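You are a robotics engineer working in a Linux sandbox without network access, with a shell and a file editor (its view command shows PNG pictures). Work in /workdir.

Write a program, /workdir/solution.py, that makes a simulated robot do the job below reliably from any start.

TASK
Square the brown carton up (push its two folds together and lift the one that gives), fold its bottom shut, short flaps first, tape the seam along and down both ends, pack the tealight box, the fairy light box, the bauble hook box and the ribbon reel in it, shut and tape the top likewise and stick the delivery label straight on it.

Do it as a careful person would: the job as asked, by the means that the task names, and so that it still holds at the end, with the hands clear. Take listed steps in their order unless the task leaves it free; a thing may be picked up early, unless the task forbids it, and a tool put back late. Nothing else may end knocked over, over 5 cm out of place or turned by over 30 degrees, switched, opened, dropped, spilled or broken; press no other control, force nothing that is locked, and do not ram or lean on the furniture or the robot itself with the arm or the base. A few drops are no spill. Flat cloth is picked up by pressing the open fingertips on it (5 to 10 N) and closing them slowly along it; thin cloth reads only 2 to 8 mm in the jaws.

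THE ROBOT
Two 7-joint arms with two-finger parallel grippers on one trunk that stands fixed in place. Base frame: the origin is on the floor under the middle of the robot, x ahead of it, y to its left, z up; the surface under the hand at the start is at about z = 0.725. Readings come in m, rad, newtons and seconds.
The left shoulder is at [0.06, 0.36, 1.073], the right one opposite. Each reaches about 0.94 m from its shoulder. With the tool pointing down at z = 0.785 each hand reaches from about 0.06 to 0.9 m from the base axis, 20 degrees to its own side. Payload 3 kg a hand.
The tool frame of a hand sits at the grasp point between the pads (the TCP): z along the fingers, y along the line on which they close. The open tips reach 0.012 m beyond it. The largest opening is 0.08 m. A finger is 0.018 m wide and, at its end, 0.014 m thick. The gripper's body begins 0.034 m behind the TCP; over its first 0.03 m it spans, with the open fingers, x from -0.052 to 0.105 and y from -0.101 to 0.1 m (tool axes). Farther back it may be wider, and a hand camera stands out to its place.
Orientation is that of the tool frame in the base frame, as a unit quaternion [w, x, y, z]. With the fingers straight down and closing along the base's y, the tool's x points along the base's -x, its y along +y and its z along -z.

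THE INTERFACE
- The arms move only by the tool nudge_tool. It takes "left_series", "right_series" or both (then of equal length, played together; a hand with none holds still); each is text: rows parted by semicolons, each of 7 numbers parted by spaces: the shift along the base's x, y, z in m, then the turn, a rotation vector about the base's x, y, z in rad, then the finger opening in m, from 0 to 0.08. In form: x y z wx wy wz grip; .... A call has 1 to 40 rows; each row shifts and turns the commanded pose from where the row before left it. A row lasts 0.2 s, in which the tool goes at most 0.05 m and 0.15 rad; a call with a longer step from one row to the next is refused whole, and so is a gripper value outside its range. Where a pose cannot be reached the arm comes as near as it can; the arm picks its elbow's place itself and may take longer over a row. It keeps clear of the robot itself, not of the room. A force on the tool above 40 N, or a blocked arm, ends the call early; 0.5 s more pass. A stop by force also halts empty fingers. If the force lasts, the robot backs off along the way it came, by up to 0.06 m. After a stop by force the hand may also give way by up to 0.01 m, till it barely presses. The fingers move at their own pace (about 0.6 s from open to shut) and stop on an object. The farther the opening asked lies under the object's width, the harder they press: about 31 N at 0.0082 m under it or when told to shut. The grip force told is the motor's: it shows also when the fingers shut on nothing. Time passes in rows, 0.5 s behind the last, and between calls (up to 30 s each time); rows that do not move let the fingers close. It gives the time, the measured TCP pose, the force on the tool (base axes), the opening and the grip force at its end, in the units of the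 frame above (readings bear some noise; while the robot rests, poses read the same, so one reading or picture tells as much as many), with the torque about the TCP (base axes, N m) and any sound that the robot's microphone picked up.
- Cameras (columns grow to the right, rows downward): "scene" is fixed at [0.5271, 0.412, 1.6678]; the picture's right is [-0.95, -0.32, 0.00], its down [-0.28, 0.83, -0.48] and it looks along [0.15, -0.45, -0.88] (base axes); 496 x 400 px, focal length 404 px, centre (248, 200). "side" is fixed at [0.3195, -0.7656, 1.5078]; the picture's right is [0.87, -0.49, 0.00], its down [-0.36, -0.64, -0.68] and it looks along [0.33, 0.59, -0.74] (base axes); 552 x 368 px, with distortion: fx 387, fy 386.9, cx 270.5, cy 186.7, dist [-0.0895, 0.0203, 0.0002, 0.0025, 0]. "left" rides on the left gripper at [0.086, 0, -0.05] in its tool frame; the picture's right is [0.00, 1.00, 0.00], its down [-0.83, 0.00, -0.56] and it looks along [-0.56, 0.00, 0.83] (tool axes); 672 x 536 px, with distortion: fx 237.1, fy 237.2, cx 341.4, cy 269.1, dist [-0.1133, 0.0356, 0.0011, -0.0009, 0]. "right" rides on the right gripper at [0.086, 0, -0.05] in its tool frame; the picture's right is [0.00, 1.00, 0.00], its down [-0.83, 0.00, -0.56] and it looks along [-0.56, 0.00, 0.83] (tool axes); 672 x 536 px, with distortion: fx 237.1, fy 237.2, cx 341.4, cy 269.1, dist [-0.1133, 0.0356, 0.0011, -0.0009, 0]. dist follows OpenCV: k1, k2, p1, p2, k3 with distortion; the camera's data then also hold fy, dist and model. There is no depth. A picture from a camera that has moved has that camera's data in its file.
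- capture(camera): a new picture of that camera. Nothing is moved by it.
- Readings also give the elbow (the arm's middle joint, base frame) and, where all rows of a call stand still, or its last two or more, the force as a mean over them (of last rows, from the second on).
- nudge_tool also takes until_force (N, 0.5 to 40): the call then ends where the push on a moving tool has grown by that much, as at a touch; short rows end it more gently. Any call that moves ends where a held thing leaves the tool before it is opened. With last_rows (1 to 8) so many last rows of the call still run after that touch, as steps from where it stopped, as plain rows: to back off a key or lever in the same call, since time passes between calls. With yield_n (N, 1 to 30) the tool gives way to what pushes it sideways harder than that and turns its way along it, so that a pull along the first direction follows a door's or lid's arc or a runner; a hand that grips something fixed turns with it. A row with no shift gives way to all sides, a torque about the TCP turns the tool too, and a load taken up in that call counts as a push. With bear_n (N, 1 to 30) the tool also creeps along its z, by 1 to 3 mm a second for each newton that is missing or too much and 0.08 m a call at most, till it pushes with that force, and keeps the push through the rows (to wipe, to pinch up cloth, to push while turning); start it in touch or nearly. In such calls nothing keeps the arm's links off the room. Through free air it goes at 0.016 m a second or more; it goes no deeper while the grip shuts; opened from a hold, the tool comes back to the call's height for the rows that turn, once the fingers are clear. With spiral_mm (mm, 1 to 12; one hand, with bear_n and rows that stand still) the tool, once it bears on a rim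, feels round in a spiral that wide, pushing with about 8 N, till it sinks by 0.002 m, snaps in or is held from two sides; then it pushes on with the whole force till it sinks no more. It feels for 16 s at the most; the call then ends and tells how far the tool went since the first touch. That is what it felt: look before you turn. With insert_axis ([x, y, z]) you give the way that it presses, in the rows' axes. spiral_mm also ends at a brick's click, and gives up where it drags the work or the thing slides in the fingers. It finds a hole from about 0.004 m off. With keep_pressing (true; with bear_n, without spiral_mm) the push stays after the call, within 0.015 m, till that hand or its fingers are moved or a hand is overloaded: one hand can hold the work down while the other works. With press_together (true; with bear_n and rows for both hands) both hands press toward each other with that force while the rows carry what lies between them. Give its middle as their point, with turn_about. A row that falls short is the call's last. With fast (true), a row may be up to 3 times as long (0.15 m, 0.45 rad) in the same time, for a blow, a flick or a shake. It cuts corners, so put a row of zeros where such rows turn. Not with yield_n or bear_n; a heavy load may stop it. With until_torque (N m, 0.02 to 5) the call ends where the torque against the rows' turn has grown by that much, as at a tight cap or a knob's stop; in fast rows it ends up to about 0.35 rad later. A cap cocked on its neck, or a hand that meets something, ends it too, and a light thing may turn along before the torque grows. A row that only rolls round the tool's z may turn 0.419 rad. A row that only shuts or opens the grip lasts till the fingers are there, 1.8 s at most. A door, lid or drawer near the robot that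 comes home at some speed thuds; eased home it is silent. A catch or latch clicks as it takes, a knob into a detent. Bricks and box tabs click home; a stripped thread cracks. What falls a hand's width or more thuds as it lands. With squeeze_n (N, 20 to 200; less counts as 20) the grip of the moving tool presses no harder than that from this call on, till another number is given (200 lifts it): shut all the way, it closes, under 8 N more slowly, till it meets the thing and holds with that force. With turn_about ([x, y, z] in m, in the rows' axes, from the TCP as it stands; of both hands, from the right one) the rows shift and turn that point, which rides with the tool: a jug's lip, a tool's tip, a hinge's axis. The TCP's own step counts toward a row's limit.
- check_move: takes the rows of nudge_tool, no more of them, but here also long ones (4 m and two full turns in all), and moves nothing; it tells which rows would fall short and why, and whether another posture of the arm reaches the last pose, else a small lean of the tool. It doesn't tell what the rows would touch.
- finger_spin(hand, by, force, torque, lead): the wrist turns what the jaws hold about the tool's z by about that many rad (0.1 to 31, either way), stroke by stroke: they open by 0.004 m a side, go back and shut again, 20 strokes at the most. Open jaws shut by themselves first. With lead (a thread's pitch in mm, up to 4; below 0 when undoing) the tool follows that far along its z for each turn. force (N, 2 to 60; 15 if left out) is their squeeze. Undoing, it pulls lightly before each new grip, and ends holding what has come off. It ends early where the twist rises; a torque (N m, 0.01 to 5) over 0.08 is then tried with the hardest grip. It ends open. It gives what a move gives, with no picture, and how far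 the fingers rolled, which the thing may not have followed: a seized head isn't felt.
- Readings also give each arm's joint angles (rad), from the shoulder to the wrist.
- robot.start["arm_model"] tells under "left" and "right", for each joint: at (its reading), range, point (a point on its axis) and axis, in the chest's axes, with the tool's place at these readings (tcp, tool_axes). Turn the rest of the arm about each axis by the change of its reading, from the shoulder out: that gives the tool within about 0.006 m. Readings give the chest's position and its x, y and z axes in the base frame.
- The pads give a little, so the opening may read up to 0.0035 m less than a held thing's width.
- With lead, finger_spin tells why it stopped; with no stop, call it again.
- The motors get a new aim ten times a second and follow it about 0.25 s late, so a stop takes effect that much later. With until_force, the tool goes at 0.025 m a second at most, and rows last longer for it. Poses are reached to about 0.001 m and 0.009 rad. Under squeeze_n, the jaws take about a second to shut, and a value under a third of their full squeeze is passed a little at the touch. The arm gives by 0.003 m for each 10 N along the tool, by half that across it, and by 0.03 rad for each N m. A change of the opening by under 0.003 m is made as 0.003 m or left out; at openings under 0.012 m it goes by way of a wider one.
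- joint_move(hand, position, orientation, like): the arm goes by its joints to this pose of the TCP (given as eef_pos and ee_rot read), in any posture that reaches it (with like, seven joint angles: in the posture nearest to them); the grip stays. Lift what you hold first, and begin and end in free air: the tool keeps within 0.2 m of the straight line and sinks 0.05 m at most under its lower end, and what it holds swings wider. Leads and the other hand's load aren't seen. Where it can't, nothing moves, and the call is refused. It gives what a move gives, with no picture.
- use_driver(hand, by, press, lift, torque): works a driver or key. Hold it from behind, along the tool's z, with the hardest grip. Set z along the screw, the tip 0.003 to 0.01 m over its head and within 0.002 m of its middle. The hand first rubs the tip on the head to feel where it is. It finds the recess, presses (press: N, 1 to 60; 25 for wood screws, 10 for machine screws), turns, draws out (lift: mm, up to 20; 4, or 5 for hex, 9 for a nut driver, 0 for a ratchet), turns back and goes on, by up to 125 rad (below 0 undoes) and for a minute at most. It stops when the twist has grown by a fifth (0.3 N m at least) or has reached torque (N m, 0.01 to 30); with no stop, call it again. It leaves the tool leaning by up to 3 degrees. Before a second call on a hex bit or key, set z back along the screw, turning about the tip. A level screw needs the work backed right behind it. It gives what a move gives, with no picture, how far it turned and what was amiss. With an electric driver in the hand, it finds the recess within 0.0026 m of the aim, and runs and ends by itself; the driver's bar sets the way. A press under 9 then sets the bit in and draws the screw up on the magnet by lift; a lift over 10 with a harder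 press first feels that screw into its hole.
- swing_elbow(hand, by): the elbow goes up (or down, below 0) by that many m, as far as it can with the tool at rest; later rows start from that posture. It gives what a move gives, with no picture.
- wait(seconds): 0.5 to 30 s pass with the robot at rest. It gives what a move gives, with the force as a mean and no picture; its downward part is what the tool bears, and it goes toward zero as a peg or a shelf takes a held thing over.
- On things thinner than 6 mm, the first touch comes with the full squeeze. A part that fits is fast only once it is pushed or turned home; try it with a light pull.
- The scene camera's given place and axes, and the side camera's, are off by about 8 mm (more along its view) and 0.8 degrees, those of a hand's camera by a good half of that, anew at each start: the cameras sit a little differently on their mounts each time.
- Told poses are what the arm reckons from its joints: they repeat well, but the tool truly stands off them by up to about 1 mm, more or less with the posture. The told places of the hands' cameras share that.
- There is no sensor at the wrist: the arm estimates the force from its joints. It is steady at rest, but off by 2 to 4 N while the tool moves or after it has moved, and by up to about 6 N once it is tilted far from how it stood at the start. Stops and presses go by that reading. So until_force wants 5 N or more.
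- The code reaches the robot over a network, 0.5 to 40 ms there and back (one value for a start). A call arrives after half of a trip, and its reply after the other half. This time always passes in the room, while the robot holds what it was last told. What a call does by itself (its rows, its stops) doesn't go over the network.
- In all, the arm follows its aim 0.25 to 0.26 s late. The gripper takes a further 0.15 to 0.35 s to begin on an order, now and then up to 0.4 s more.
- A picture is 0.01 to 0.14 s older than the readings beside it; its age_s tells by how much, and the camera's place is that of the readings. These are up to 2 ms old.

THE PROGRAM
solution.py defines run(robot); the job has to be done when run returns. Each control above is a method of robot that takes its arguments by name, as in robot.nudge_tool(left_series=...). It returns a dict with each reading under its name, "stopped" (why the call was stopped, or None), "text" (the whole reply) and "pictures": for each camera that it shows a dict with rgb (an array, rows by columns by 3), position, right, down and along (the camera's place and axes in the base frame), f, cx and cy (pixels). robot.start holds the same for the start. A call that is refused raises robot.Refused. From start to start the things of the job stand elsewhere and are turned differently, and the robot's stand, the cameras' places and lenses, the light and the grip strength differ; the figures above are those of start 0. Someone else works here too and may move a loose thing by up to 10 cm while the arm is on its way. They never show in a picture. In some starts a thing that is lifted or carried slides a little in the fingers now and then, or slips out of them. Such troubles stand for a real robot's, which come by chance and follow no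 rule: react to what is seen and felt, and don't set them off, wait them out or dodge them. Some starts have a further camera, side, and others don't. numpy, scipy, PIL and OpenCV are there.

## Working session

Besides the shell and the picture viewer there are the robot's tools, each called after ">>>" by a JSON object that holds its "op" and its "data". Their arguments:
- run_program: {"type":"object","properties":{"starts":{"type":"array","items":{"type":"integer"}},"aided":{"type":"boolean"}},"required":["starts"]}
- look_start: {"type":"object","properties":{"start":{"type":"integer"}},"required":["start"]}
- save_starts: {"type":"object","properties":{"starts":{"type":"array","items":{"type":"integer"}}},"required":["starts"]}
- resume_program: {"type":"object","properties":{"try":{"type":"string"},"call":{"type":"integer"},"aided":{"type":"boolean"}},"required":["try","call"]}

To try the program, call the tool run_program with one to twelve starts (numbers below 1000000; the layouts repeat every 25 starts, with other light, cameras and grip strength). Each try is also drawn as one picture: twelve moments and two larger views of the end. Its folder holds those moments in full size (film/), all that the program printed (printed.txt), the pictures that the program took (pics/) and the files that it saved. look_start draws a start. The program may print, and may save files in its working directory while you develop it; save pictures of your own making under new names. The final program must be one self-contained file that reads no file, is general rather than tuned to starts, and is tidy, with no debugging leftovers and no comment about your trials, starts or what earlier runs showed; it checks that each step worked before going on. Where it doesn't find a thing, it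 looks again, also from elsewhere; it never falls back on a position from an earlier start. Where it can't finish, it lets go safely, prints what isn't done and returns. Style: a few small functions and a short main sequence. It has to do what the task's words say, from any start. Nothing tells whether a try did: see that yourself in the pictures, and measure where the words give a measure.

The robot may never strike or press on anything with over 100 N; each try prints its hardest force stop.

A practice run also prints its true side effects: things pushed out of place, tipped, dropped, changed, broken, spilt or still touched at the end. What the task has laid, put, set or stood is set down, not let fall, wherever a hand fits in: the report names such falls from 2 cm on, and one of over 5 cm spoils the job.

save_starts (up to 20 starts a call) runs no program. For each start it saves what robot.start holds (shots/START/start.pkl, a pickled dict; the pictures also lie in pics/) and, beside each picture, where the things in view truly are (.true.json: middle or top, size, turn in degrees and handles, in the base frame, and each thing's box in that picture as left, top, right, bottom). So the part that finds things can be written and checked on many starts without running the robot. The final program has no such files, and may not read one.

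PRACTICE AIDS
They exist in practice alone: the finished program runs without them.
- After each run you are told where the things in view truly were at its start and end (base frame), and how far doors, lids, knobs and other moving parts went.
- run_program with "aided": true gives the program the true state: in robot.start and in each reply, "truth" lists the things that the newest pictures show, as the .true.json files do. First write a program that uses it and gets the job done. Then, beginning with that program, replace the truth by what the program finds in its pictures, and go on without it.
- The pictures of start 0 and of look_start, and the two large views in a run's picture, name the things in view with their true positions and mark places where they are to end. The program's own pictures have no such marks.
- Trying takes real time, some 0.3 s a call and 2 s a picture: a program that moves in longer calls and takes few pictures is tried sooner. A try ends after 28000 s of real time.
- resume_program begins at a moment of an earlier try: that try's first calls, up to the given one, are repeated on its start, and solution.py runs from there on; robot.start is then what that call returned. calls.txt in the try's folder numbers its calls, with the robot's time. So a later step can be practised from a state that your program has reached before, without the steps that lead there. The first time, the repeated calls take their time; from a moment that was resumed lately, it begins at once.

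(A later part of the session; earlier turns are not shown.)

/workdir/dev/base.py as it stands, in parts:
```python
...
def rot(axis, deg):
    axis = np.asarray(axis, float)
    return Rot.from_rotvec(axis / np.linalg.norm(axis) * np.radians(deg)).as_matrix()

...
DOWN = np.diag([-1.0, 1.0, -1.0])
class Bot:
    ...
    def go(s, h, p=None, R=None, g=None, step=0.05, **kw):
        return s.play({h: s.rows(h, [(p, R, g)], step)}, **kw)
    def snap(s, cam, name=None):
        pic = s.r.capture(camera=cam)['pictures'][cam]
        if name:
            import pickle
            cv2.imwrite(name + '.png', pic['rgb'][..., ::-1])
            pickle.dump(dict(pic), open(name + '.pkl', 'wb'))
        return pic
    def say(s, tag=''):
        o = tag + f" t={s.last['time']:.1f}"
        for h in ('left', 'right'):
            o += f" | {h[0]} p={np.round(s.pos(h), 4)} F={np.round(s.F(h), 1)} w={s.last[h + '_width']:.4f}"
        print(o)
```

View /workdir/runs/003_start0/look0.png

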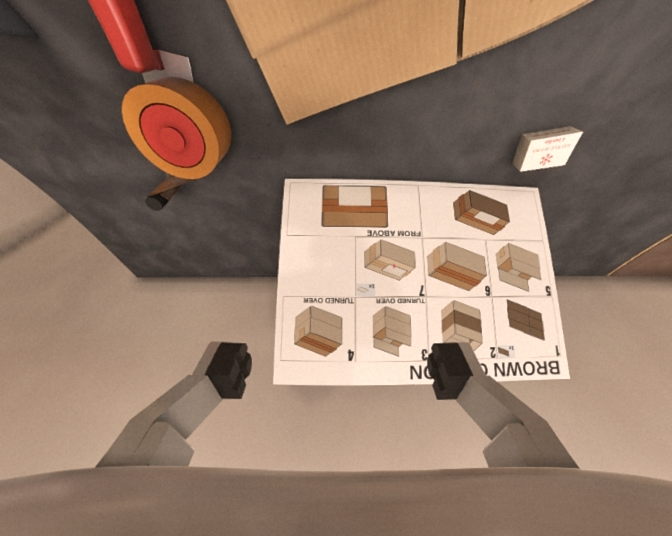

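```bash
cd /workdir; python3 -c "
from PIL import Image
im=Image.open('runs/003_start0/look0.png').crop((265,170,580,390)).rotate(180).resize((1260,880),Image.LANCZOS); im.save('v/a.png')
W=Image.new('RGB',(672*2,536*2))
for k,i in enumerate([3,4,5,6]):
    W.paste(Image.open(f'runs/003_start0/look{i}.png'),((k%2)*672,(k//2)*536))
W.save('v/b.png')
"
```

```text
(no output)
```

View /workdir/v/a.png

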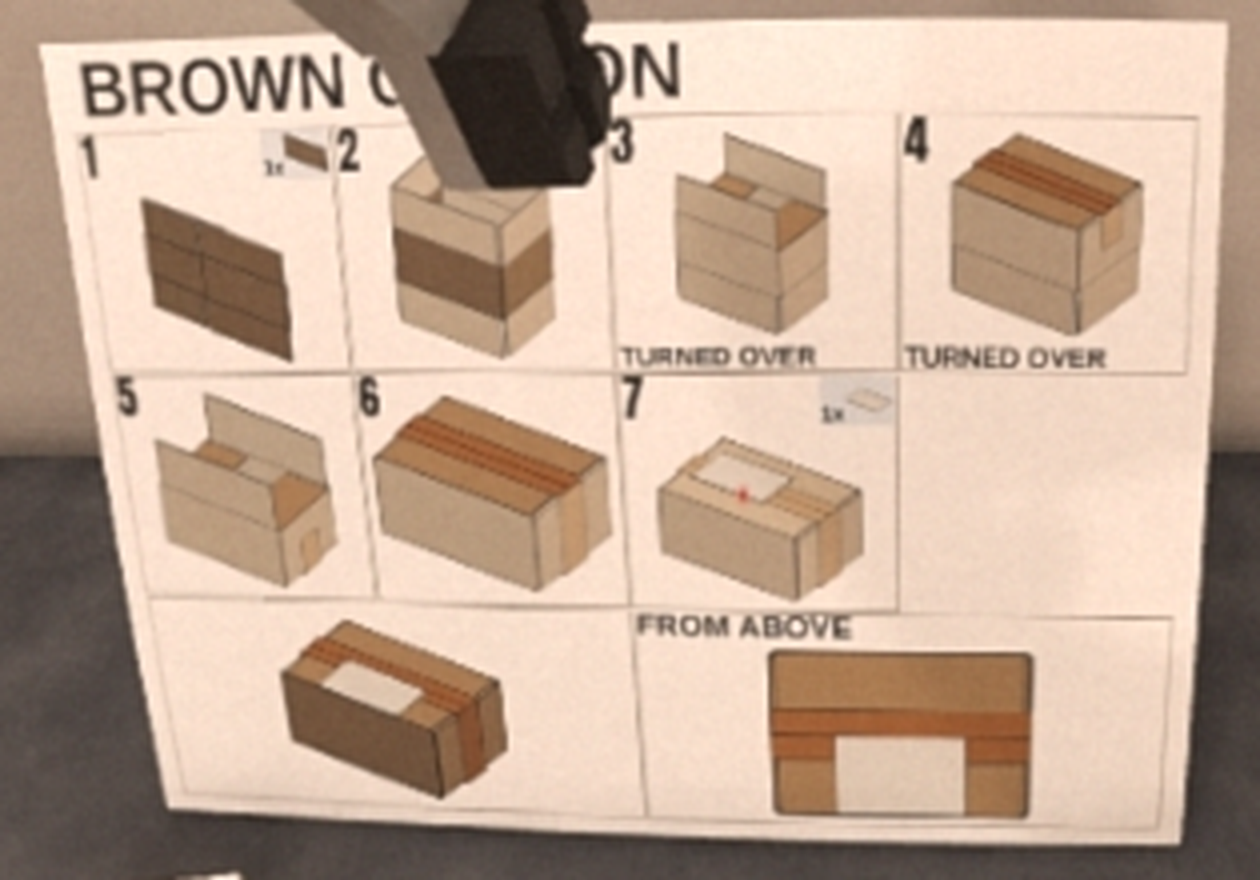

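View /workdir/v/b.png

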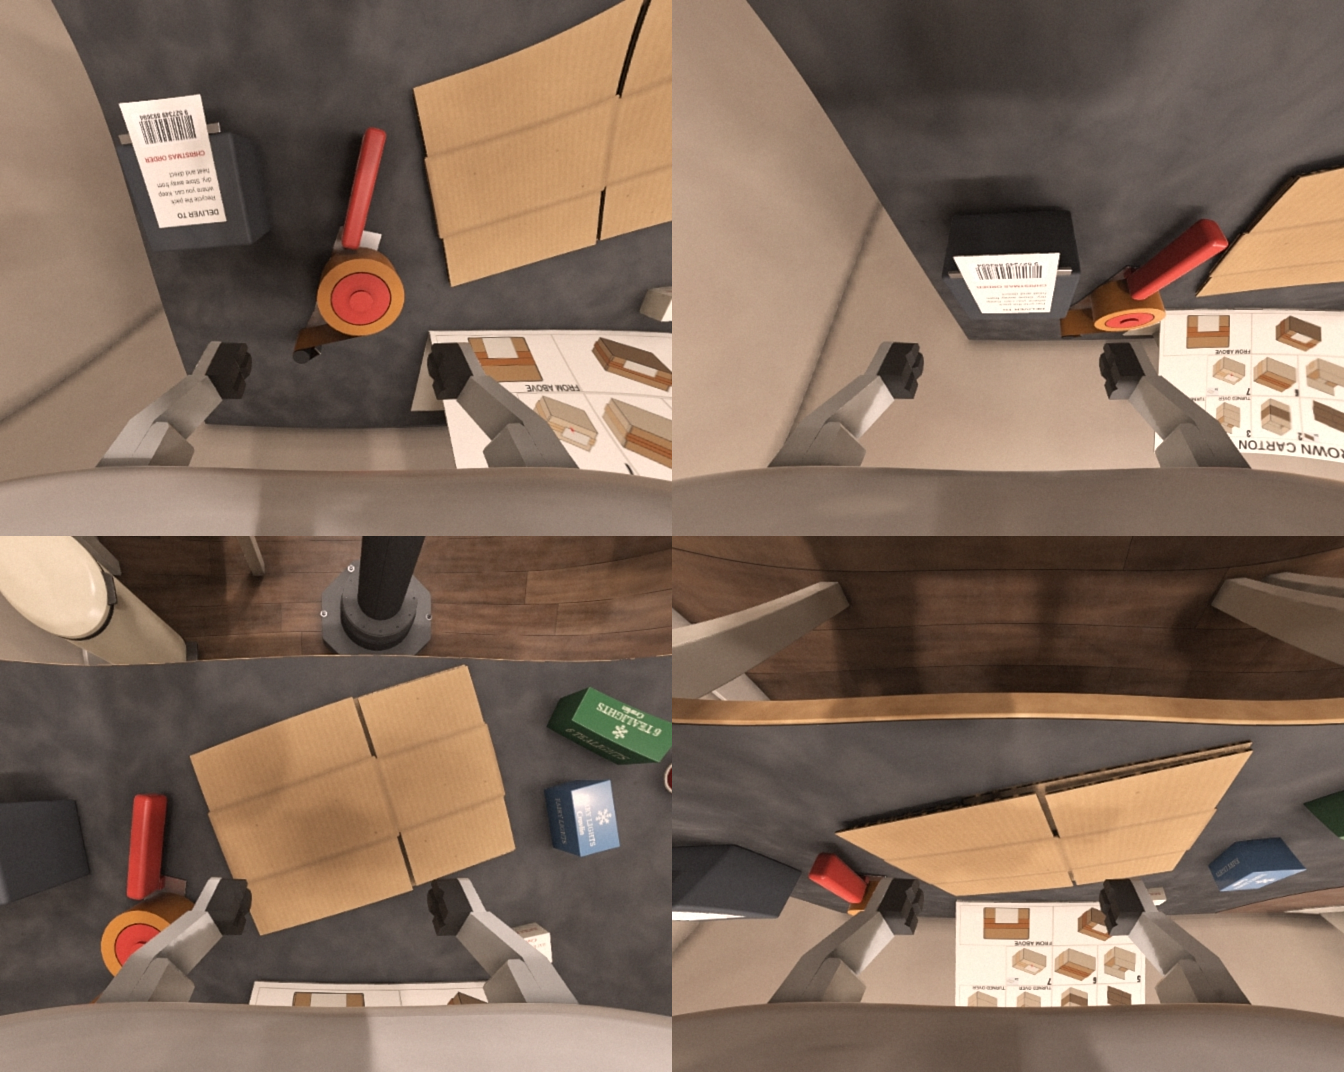

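```bash
cd /workdir; python3 - <<'E'
import json,glob
T={}
for f in glob.glob(f'shots/3/pics/*.true.json'):
    for t in json.load(open(f))['things']: T[t['name']]=t
for n,t in T.items(): print({k:v for k,v in t.items() if k not in ('box','moves','shut_open')})
E
cat >> dev/base.py <<'E'

def look_pose(target, dirn, dist, right=None):
    a = np.array(dirn, float); a /= np.linalg.norm(a)
    r = np.array(right if right is not None else Y, float); r = r - a * (r @ a); r /= np.linalg.norm(r)
    d = np.cross(a, r)
    C = np.c_[r, d, a]
    Ct = np.c_[[0, 1, 0], [-0.8268, 0, -0.5626], [-0.5626, 0, 0.8268]]
    R = C @ Ct.T
    return np.array(target) - a * dist - R @ np.array([0.086, 0, -0.05]), R
E
cat > dev/e1.py <<'E'
def run(robot):
    b = Bot(robot)
    nose = np.array([0.83, -0.40, 0.76])
    for i, (tg, d, dist, rt) in enumerate([
        ([0.74, -0.38, 0.76], [0.25, 0, -1], 0.22, None),
        (nose, [0.45, 0, -1], 0.14, None),
        (nose + [0.02, 0, 0], [0.45, 0, -1], 0.14, None),
        (nose, [0.2, -0.8, -1], 0.15, [1, 0.25, 0]),
        (nose + [-0.03, 0.01, 0], [0.0, -1, -0.7], 0.16, [1, 0.0, 0]),
        ([0.7, -0.37, 0.76], [0.0, -1, -0.7], 0.16, [1, 0.0, 0]),
        ([0.74, -0.38, 0.76], [0.4, 0, -1], 0.25, None),
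        (nose, [0.2, 0.8, -1], 0.17, [-1, 0.25, 0]),
        ([0.74, -0.38, 0.76], [0.2, 0.8, -1], 0.17, [-1, 0.25, 0]),
        ]):
        p, R = look_pose(tg, d, dist, rt)
        b.go('right', p, R)
        b.say(f'{i} {p.round(3)}')
        b.snap('right', f'look{i}')
E
cat dev/base.py dev/e1.py > solution.py
cat > mont.py <<'E'
import sys,glob
from PIL import Image, ImageDraw
# usage: mont.py out cols scale files...
out,cols,sc=sys.argv[1],int(sys.argv[2]),float(sys.argv[3])
fs=sys.argv[4:]
ims=[]
for f in fs:
    crop=None
    if '@' in f:
        f,c=f.split('@'); crop=tuple(map(int,c.split(',')))
    im=Image.open(f).convert('RGB')
    if crop: im=im.crop(crop)
    im=im.resize((int(im.width*sc),int(im.height*sc)),Image.LANCZOS)
    ImageDraw.Draw(im).text((3,3),f.split('/')[-1],fill=(255,255,0))
    ims.append(im)
w=max(i.width for i in ims);h=max(i.height for i in ims)
W=Image.new('RGB',(w*cols,h*((len(ims)+cols-1)//cols)))
for k,im in enumerate(ims): W.paste(im,((k%cols)*w,(k//cols)*h))
W.save(out)
E
```

```text
{'name': 'brown carton', 'centre': [0.701, -0.02, 0.727], 'size': [0.22, 0.101, 0.004], 'yaw': -90.0, 'tilt': 0, 'foot_top_z': [0.725, 0.728]}
{'name': 'tealight box', 'centre': [0.547, 0.248, 0.743], 'size': [0.118, 0.042, 0.036], 'yaw': 84.0, 'tilt': 0, 'foot_top_z': [0.725, 0.761]}
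{'name': 'brown carton inside', 'top': [0.656, -0.02, 0.803], 'size': [0.208, 0.138], 'yaw': -90.0}
{'name': 'fairy light box', 'centre': [0.773, 0.154, 0.745], 'size': [0.085, 0.05, 0.04], 'yaw': -94.0, 'tilt': 0, 'foot_top_z': [0.725, 0.765]}
{'name': 'bauble hook box', 'centre': [0.855, 0.222, 0.737], 'size': [0.065, 0.045, 0.025], 'yaw': -100.0, 'tilt': 0, 'foot_top_z': [0.725, 0.75]}
{'name': 'ribbon reel', 'centre': [0.708, 0.301, 0.74], 'size': [0.056, 0.056, 0.03], 'yaw': -17.0, 'tilt': 0, 'foot_top_z': [0.725, 0.755]}
{'name': 'delivery label', 'centre': [0.801, -0.545, 0.8], 'size': [0.076, 0.114, 0.0], 'yaw': -90.0, 'tilt': 0, 'foot_top_z': [0.799, 0.801]}
{'name': 'brown carton back bottom flap', 'centre': [0.612, -0.17, 0.736], 'handles': [[0.582, -0.206, 0.736]], 'axis': [0.0, -1.0, 0.0], 'pivot': [0.65, -0.17, 0.736], 'now': 0.0}
{'name': 'brown carton back wall', 'centre': [0.701, -0.17, 0.736], 'axis': [-1.0, 0.0, 0.0], 'pivot': [0.701, -0.28, 0.734], 'now': 178.0}
{'name': 'red tape gun', 'centre': [0.725, -0.383, 0.754], 'size': [0.307, 0.125, 0.058], 'yaw': 5.0, 'tilt': 0, 'foot_top_z': [0.725, 0.783], 'handles': [[0.633, -0.408, 0.754]]}
{'name': 'brown carton back top flap', 'centre': [0.79, -0.17, 0.736], 'handles': [[0.82, -0.17, 0.736]], 'axis': [0.0, 1.0, 0.0], 'pivot': [0.752, -0.17, 0.736], 'now': 0.0}
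{'name': 'brown carton front bottom flap', 'centre': [0.612, -0.02, 0.727], 'handles': [[0.582, 0.016, 0.727]], 'axis': [0.0, 1.0, 0.0], 'pivot': [0.65, -0.02, 0.727], 'now': 0.0}
{'name': 'brown carton left bottom flap', 'centre': [0.616, 0.015, 0.733], 'handles': [[0.586, -0.009, 0.734]], 'axis': [0.0, -1.0, 0.03], 'pivot': [0.654, 0.015, 0.733], 'now': 0.0}
{'name': 'brown carton left wall', 'centre': [0.701, 0.015, 0.733], 'axis': [-1.0, 0.0, 0.0], 'pivot': [0.701, -0.06, 0.734], 'now': 2.0}
{'name': 'brown carton front top flap', 'centre': [0.79, -0.02, 0.727], 'handles': [[0.82, -0.02, 0.727]], 'axis': [0.0, -1.0, 0.0], 'pivot': [0.752, -0.02, 0.727], 'now': 0.0}
{'name': 'brown carton left top flap', 'centre': [0.786, 0.015, 0.733], 'handles': [[0.816, 0.015, 0.733]], 'axis': [0.0, 1.0, -0.03], 'pivot': [0.748, 0.015, 0.733], 'now': 0.0}
```

>>> {"op": "run_program", "data": {"starts": [3]}}

```text
start 3: the program ran to its end; ended at 17 s after 18 calls; force stops 0; side effects: none; picture: runs/004_start3/film.png
truly, at the start (base frame, m): brown carton middle [0.701, -0.02, 0.727], turned -90.0 degrees; tealight box middle [0.547, 0.248, 0.743], turned 84.0 degrees; brown carton inside top [0.656, -0.02, 0.803], turned -90.0 degrees; fairy light box middle [0.773, 0.154, 0.745], turned -94.0 degrees; bauble hook box middle [0.855, 0.222, 0.737], turned -100.0 degrees; ribbon reel middle [0.708, 0.301, 0.74], turned -17.0 degrees; delivery label middle [0.801, -0.545, 0.8], turned -90.0 degrees; brown carton back bottom flap middle [0.612, -0.17, 0.736], turned to 0.0 degrees (shut 90.0, open 0.0); brown carton back wall middle [0.701, -0.17, 0.736], turned to 178.0 degrees (shut 90.0, open 0.0); red tape gun middle [0.725, -0.383, 0.754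], turned 5.0 degrees; brown carton back top flap middle [0.79, -0.17, 0.736], turned to 0.0 degrees (shut 90.0, open 0.0); brown carton front bottom flap middle [0.612, -0.02, 0.727], turned to 0.0 degrees (shut 90.0, open 0.0); brown carton left bottom flap middle [0.616, 0.015, 0.733], turned to 0.0 degrees (shut 90.0, open 0.0); brown carton left wall middle [0.701, 0.015, 0.733], turned to 2.0 degrees (shut 90.0, open 0.0); brown carton front top flap middle [0.79, -0.02, 0.727], turned to 0.0 degrees (shut 90.0, open 0.0); brown carton left top flap middle [0.786, 0.015, 0.733], turned to 0.0 degrees (shut 90.0, open 0.0)
truly, at the end (base frame, m): brown carton middle [0.701, -0.02, 0.727], turned -90.0 degrees; tealight box middle [0.547, 0.248, 0.743], turned 84.0 degrees; brown carton inside top [0.656, -0.02, 0.803], turned -90.0 degrees; fairy light box middle [0.773, 0.154, 0.745], turned -94.0 degrees; bauble hook box middle [0.855, 0.222, 0.737], turned -100.0 degrees; ribbon reel middle [0.708, 0.301, 0.74], turned -17.0 degrees; delivery label middle [0.801, -0.545, 0.8], turned -90.0 degrees; red tape gun middle [0.725, -0.383, 0.754], turned 5.0 degrees; label feeder middle [0.827, -0.545, 0.762], turned -90.0 degrees; brown carton right wall middle [0.701, -0.205, 0.729], turned to 2.0 degrees (shut 90.0, open 0.0); brown carton right bottom flap middle [0.616, -0.205, 0.729], turned to -0.0 degrees (shut 90.0, open 0.0); brown carton back wall middle [0.701, -0.17, 0.736], turned to 178.0 degrees (shut 90.0, open 0.0); brown carton back top flap middle [0.79, -0.17, 0.736], turned to 0.0 degrees (shut 90.0, open 0.0); brown carton back bottom flap middle [0.612, -0.17, 0.736], turned to 0.0 degrees (shut 90.0, open 0.0); brown carton front top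 flap middle [0.79, -0.02, 0.727], turned to 0.0 degrees (shut 90.0, open 0.0); brown carton left bottom flap middle [0.616, 0.015, 0.733], turned to 0.0 degrees (shut 90.0, open 0.0)
truly, parts that move: brown carton back bottom flap turns from 90 (shut) to 0 (open) degrees: 0 at the start, 0 to 0 on the way, 0 at the end; brown carton back wall turns from 90 (shut) to 0 (open) degrees: 178 at the start, 178 to 178 on the way, 178 at the end; brown carton back top flap turns from 90 (shut) to 0 (open) degrees: 0 at the start, 0 to 0 on the way, 0 at the end; brown carton front bottom flap turns from 90 (shut) to 0 (open) degrees: 0 at the start, 0 to 0 on the way, 0 at the end; brown carton left bottom flap turns from 90 (shut) to 0 (open) degrees: 0 at the start, 0 to 0 on the way, 0 at the end; brown carton left wall turns from 90 (shut) to 0 (open) degrees: 2 at the start, 2 to 2 on the way, 2 at the end; brown carton front top flap turns from 90 (shut) to 0 (open) degrees: 0 at the start, 0 to 0 on the way, 0 at the end; brown carton left top flap turns from 90 (shut) to 0 (open) degrees: 0 at the start, 0 to 0 on the way, 0 at the end
0 [ 0.75  -0.38   0.897] t=2.3 | l p=[0.4781 0.2225 1.0533] F=[0.7 0.  0.1] w=0.0800 | r p=[ 0.7496 -0.3792  0.8977] F=[ 0.3 -2.9 -0.8] w=0.0800
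1 [ 0.849 -0.4    0.823] t=4.5 | l p=[0.478  0.2226 1.0533] F=[-0.1  0.5  0.7] w=0.0800 | r p=[ 0.8166 -0.394   0.8455] F=[ 0.3 -2.4 -1. ] w=0.0800
2 [ 0.869 -0.4    0.823] t=5.3 | l p=[0.4781 0.2225 1.0533] F=[0.  0.6 0.8] w=0.0800 | r p=[ 0.8165 -0.3939  0.8455] F=[ 1.6 -2.4 -1.6] w=0.0800
3 [ 0.829 -0.395  0.834] t=7.8 | l p=[0.4781 0.2226 1.0533] F=[-0.3  1.6  0.1] w=0.0800 | r p=[ 0.8289 -0.3952  0.8335] F=[ 0.6 -2.3 -0.6] w=0.0800
4 [ 0.8   -0.357  0.836] t=9.1 | l p=[0.4779 0.2229 1.0533] F=[-0.8  0.8 -0.2] w=0.0800 | r p=[ 0.7998 -0.3574  0.8349] F=[ 0.9 -0.8  0.1] w=0.0800
5 [ 0.7   -0.337  0.836] t=10.3 | l p=[0.4782 0.2223 1.0533] F=[-0.4  0.5  0.1] w=0.0800 | r p=[ 0.6999 -0.337   0.8361] F=[-0.5 -2.  -0.1] w=0.0800
6 [ 0.72  -0.38   0.925] t=13.4 | l p=[0.4782 0.2224 1.0534] F=[0.2 0.7 0.6] w=0.0800 | r p=[ 0.7206 -0.3803  0.9248] F=[ 1.1 -3.2  0.2] w=0.0800
7 [ 0.826 -0.417  0.849] t=16.0 | l p=[0.478  0.2225 1.0534] F=[-0.1  0.6 -0.7] w=0.0800 | r p=[ 0.8258 -0.4169  0.8485] F=[ 1.7 -1.   1.9] w=0.0800
8 [ 0.736 -0.397  0.849] t=17.0 | l p=[0.4784 0.2222 1.0533] F=[0.4 1.3 0.4] w=0.0800 | r p=[ 0.7348 -0.3977  0.849 ] F=[ 1.4 -2.7  0.2] w=0.0800
```

```bash
cd /workdir; r=runs/004_start3; python3 mont.py v/a.png 3 1 $r/look{0,1,3,4,5,7}.png@0,0,672,470
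```

```text
(no output)
```

View /workdir/v/a.png

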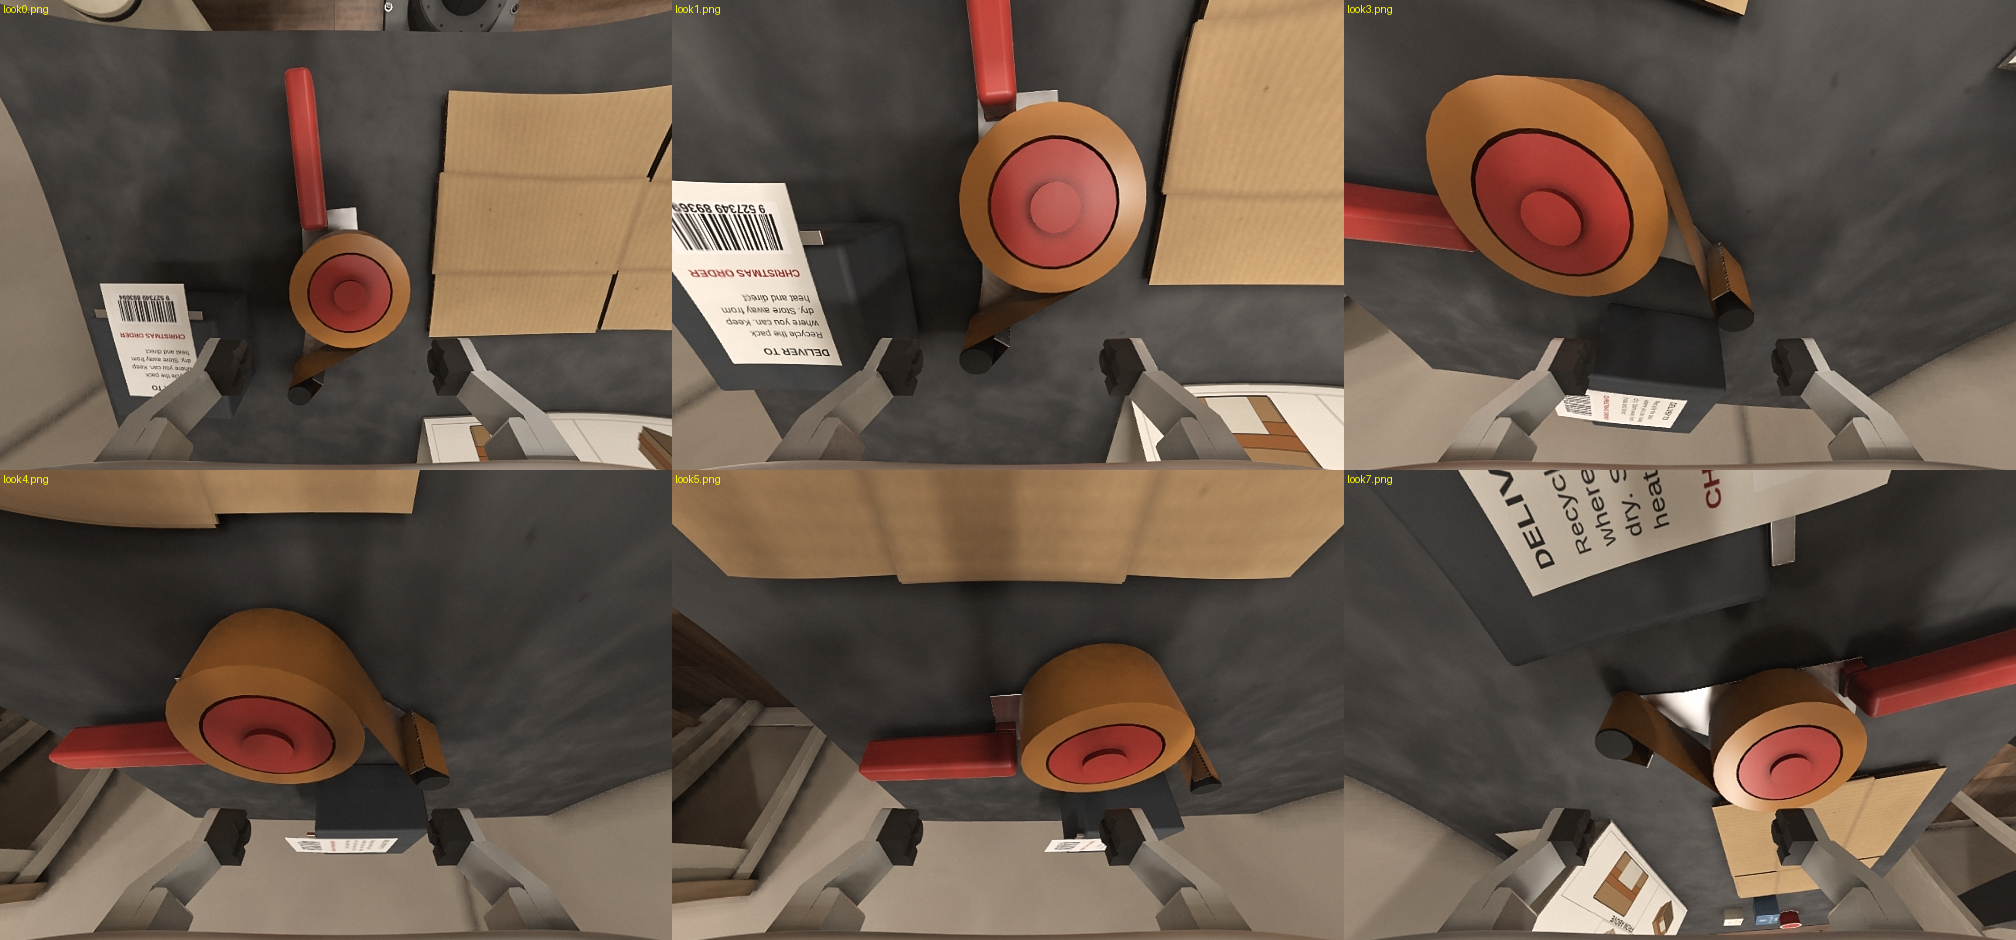

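```bash
cd /workdir; r=runs/004_start3; python3 mont.py v/a.png 3 4 $r/look0.png@265,310,395,420 $r/look1.png@260,280,390,390  $r/look3.png@310,225,440,340 $r/look4.png@340,215,470,330 $r/look5.png@460,220,590,335 $r/look7.png@235,200,375,315
cat > geo.py <<'E'
import numpy as np, cv2, pickle
def load(f): return pickle.load(open(f,'rb'))
def Kd(p): return np.array([[p['f'],0,p['cx']],[0,p.get('fy',p['f']),p['cy']],[0,0,1.]]), np.array(p.get('dist',np.zeros(5)),float)
def Rc(p): return np.c_[p['right'],p['down'],p['along']]
def ray(p,uv):
    K,d=Kd(p); n=cv2.undistortPointsIter(np.array(uv,float).reshape(-1,1,2),K,d,None,None,(3,30,1e-9)).reshape(-1,2)
    return np.c_[n,np.ones(len(n))]@Rc(p).T
def onz(p,uv,z):
    r=ray(p,uv); return p['position']+r*((z-p['position'][2])/r[:,2])[:,None]
def proj(p,P):
    K,d=Kd(p); c=(np.array(P,float).reshape(-1,3)-p['position'])@Rc(p)
    x=c[:,0]/c[:,2];y=c[:,1]/c[:,2];r2=x*x+y*y
    k=1+d[0]*r2+d[1]*r2*r2+d[4]*r2**3
    xd=x*k+2*d[2]*x*y+d[3]*(r2+2*x*x); yd=y*k+d[2]*(r2+2*y*y)+2*d[3]*x*y
    return np.c_[K[0,0]*xd+K[0,2],K[1,1]*yd+K[1,2]]
def tri(obs):
    A=np.zeros((3,3));b=np.zeros(3)
    for p,uv in obs:
        r=ray(p,uv)[0]; r/=np.linalg.norm(r); M=np.eye(3)-np.outer(r,r); A+=M; b+=M@p['position']
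    P=np.linalg.solve(A,b)
    return P,[np.round(proj(p,P)[0]-uv,1) for p,uv in obs]
def ortho(p,o,ex,ey,w,h,res,grid=None):
    """picture resampled on the plane o + u*ex + v*ey"""
    u,v=np.meshgrid(np.arange(int(w/res))*res,np.arange(int(h/res))*res)
    P=np.array(o)+u[...,None]*np.array(ex)+v[...,None]*np.array(ey)
    m=proj(p,P.reshape(-1,3)).reshape(u.shape+(2,)).astype(np.float32)
    im=cv2.remap(p['rgb'],m[...,0],m[...,1],cv2.INTER_CUBIC)[...,::-1].copy()
    if grid:
        for k in range(int(w/grid)+1):
            for j in range(int(h/grid)+1):
                cv2.circle(im,(int(round(k*grid/res)),int(round(j*grid/res))),1,(0,255,0) if (k%5 or j%5) else (255,255,0),-1 if (k%5 or j%5) else 2)
    return im
E
python3 - <<'E'
from geo import *
r='runs/004_start3/'
a=np.radians(5); ex=np.array([np.cos(a),np.sin(a),0]); ey=np.array([np.sin(a),-np.cos(a),0])
c=np.array([0.725,-0.383,0])
ims=[]
for i,z in ((0,0.780),(1,0.780),(7,0.780)):
    p=load(r+f'look{i}.pkl')
    ims.append(ortho(p,c+[0,0,z]-0.17*ex-0.08*ey,ex,ey,0.34,0.16,0.0004,0.01))
cv2.imwrite('v/b.png',np.vstack(ims))
E
```

```text
(no output)
```

View /workdir/v/a.png

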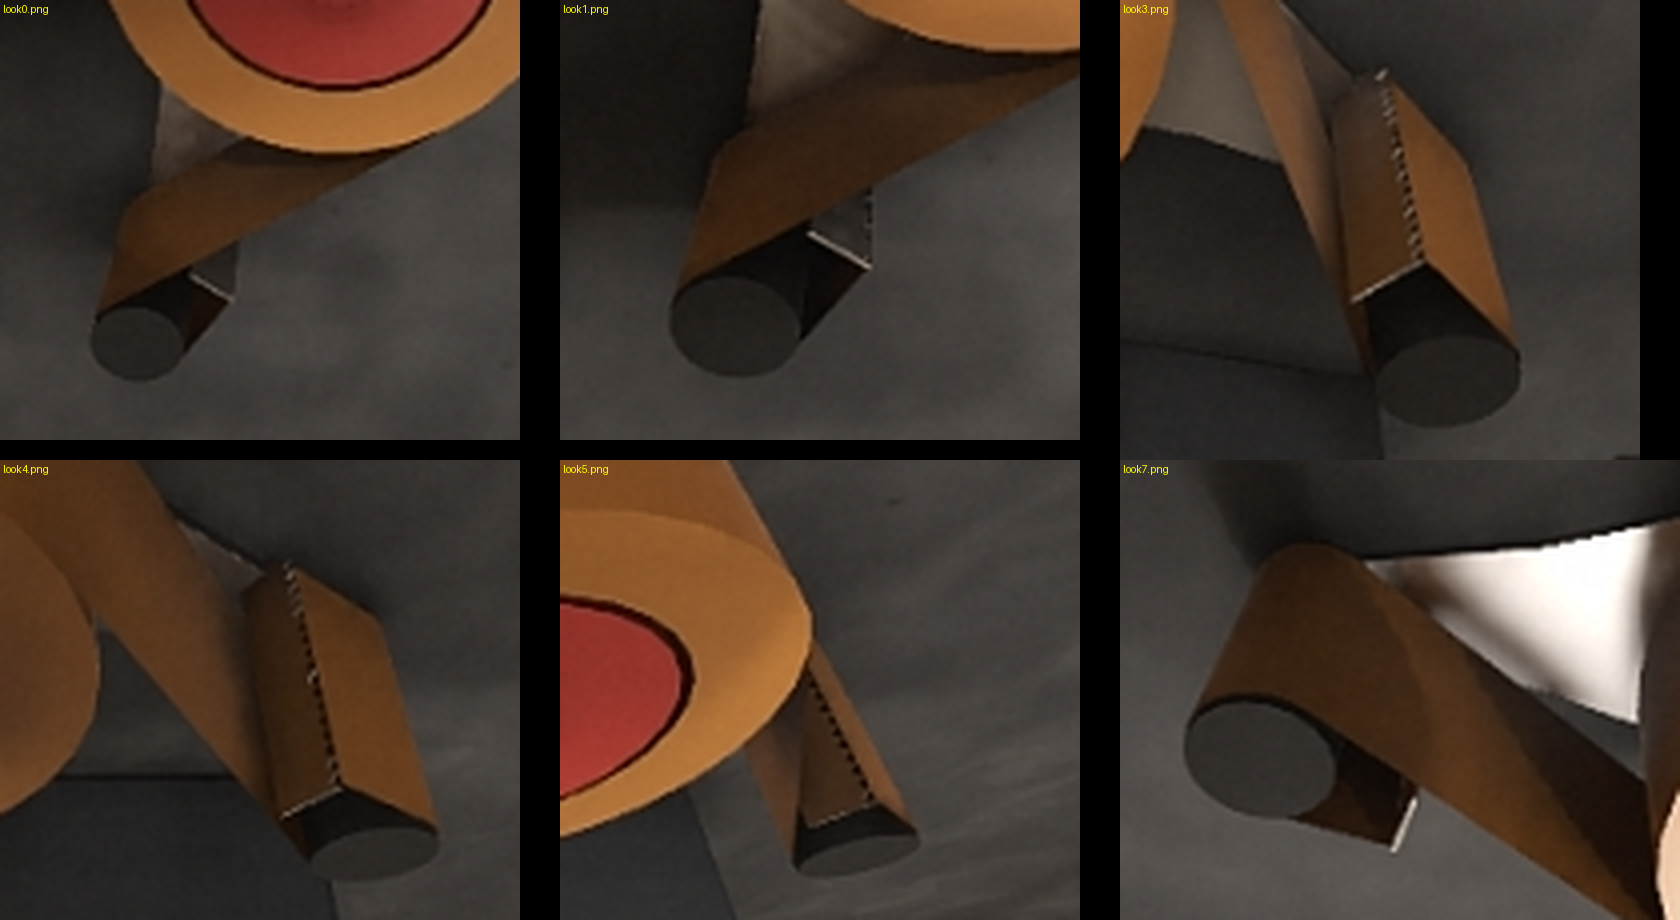

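View /workdir/v/b.png

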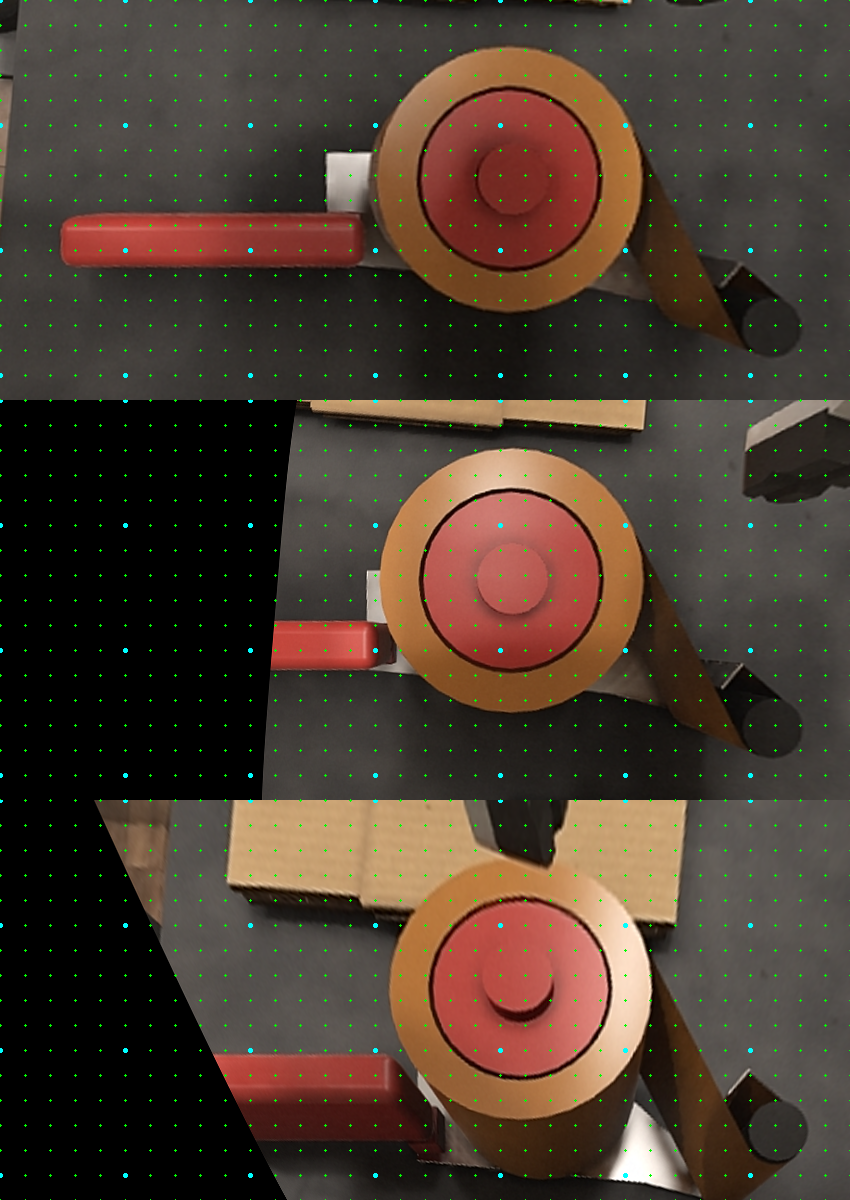

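```bash
cd /workdir; cat > dev/e1.py <<'E'
def run(robot):
    b = Bot(robot)
    c = np.array([0.55, 0.08, 1.0])
    p, R = look_pose(c + [0, 0, 0.06], [0, 1, 0], 0.36, [-1, 0, 0])
    print(p, R)
    b.go('left', c, DOWN, 0.08)
    b.go('right', p, R)
    b.say('a'); b.snap('right', 'h0')
    b.go('left', c, rot(Z, -45) @ DOWN, 0.0)
    b.snap('right', 'h1')
    b.go('left', c, rot(Z, -90) @ DOWN, 0.0)
    b.snap('right', 'h2')
    b.go('left', c, rot(X, -80) @ rot(Z, -90) @ DOWN, 0.04)
    b.say('a'); b.snap('right', 'h3')
    b.snap('left', 'h4')
E
cat dev/base.py dev/e1.py > solution.py
```

```text
(no output)
```

>>> {"op": "run_program", "data": {"starts": [3]}}

```text
start 3: the program ran to its end; ended at 11 s after 10 calls; force stops 0; side effects: none; picture: runs/005_start3/film.png
truly, at the start (base frame, m): brown carton middle [0.701, -0.02, 0.727], turned -90.0 degrees; tealight box middle [0.547, 0.248, 0.743], turned 84.0 degrees; brown carton inside top [0.656, -0.02, 0.803], turned -90.0 degrees; fairy light box middle [0.773, 0.154, 0.745], turned -94.0 degrees; bauble hook box middle [0.855, 0.222, 0.737], turned -100.0 degrees; ribbon reel middle [0.708, 0.301, 0.74], turned -17.0 degrees; delivery label middle [0.801, -0.545, 0.8], turned -90.0 degrees; brown carton back bottom flap middle [0.612, -0.17, 0.736], turned to 0.0 degrees (shut 90.0, open 0.0); brown carton back wall middle [0.701, -0.17, 0.736], turned to 178.0 degrees (shut 90.0, open 0.0); red tape gun middle [0.725, -0.383, 0.754], turned 5.0 degrees; brown carton back top flap middle [0.79, -0.17, 0.736], turned to 0.0 degrees (shut 90.0, open 0.0); brown carton front bottom flap middle [0.612, -0.02, 0.727], turned to 0.0 degrees (shut 90.0, open 0.0);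 brown carton left bottom flap middle [0.616, 0.015, 0.733], turned to 0.0 degrees (shut 90.0, open 0.0); brown carton left wall middle [0.701, 0.015, 0.733], turned to 2.0 degrees (shut 90.0, open 0.0); brown carton front top flap middle [0.79, -0.02, 0.727], turned to 0.0 degrees (shut 90.0, open 0.0); brown carton left top flap middle [0.786, 0.015, 0.733], turned to 0.0 degrees (shut 90.0, open 0.0)
truly, at the end (base frame, m): brown carton middle [0.701, -0.02, 0.727], turned -90.0 degrees; tealight box middle [0.547, 0.248, 0.743], turned 84.0 degrees; brown carton inside top [0.656, -0.02, 0.803], turned -90.0 degrees; fairy light box middle [0.773, 0.154, 0.745], turned -94.0 degrees; bauble hook box middle [0.855, 0.222, 0.737], turned -100.0 degrees; ribbon reel middle [0.708, 0.301, 0.74], turned -17.0 degrees; delivery label middle [0.801, -0.545, 0.8], turned -90.0 degrees; brown carton left bottom flap middle [0.616, 0.015, 0.733], turned to 0.0 degrees (shut 90.0, open 0.0); brown carton front bottom flap middle [0.612, -0.02, 0.727], turned to 0.0 degrees (shut 90.0, open 0.0); brown carton left wall middle [0.701, 0.015, 0.733], turned to 2.0 degrees (shut 90.0, open 0.0); brown carton left top flap middle [0.786, 0.015, 0.733], turned to 0.0 degrees (shut 90.0, open 0.0); brown carton back bottom flap middle [0.612, -0.17, 0.736], turned to 0.0 degrees (shut 90.0, open 0.0); brown carton front top flap middle [0.79, -0.02, 0.727], turned to 0.0 degrees (shut 90.0, open 0.0); brown carton back wall middle [0.701, -0.17, 0.736], turned to 178.0 degrees (shut 90.0, open 0.0); brown carton back top flap middle [0.79, -0.17, 0.736], turned to 0.0 degrees (shut 90.0, open 0.0); red tape gun middle [0.725, -0.383, 0.754], turned 5.0 degrees
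truly, parts that move: brown carton back bottom flap turns from 90 (shut) to 0 (open) degrees: 0 at the start, 0 to 0 on the way, 0 at the end; brown carton back wall turns from 90 (shut) to 0 (open) degrees: 178 at the start, 178 to 178 on the way, 178 at the end; brown carton back top flap turns from 90 (shut) to 0 (open) degrees: 0 at the start, 0 to 0 on the way, 0 at the end; brown carton front bottom flap turns from 90 (shut) to 0 (open) degrees: 0 at the start, 0 to 0 on the way, 0 at the end; brown carton left bottom flap turns from 90 (shut) to 0 (open) degrees: 0 at the start, 0 to 0 on the way, 0 at the end; brown carton left wall turns from 90 (shut) to 0 (open) degrees: 2 at the start, 2 to 2 on the way, 2 at the end; brown carton front top flap turns from 90 (shut) to 0 (open) degrees: 0 at the start, 0 to 0 on the way, 0 at the end; brown carton left top flap turns from 90 (shut) to 0 (open) degrees: 0 at the start, 0 to 0 on the way, 0 at the end
[ 0.55      -0.1902764  1.1029748] [[ 0.     -1.      0.    ]
 [-0.5626  0.      0.8268]
 [-0.8268  0.     -0.5626]]
a t=4.5 | l p=[0.5497 0.0802 1.    ] F=[-0.3  0.2 -0.6] w=0.0800 | r p=[ 0.5508 -0.1904  1.1034] F=[ 3.3 -2.1 -0.5] w=0.0800
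a t=10.8 | l p=[0.5504 0.0799 1.0002] F=[ 0.5 -2.2 -0.6] w=0.0399 | r p=[ 0.5506 -0.1904  1.1031] F=[2.6 0.  0.3] w=0.0800
```

```bash
cd /workdir; python3 - <<'E'
from geo import *
r='runs/005_start3/'
ims=[]
for i in range(4):
    p=load(r+f'h{i}.pkl')
    ims.append(ortho(p,[0.55-0.15,0.08,1.30 if i<3 else 1.2],[1,0,0],[0,0,-1],0.3,0.35,0.0007,0.01))
cv2.imwrite('v/b.png',np.hstack(ims))
E
python3 mont.py v/a.png 2 1 runs/005_start3/film/11*.png runs/005_start3/h3.png
```

```text
(no output)
```

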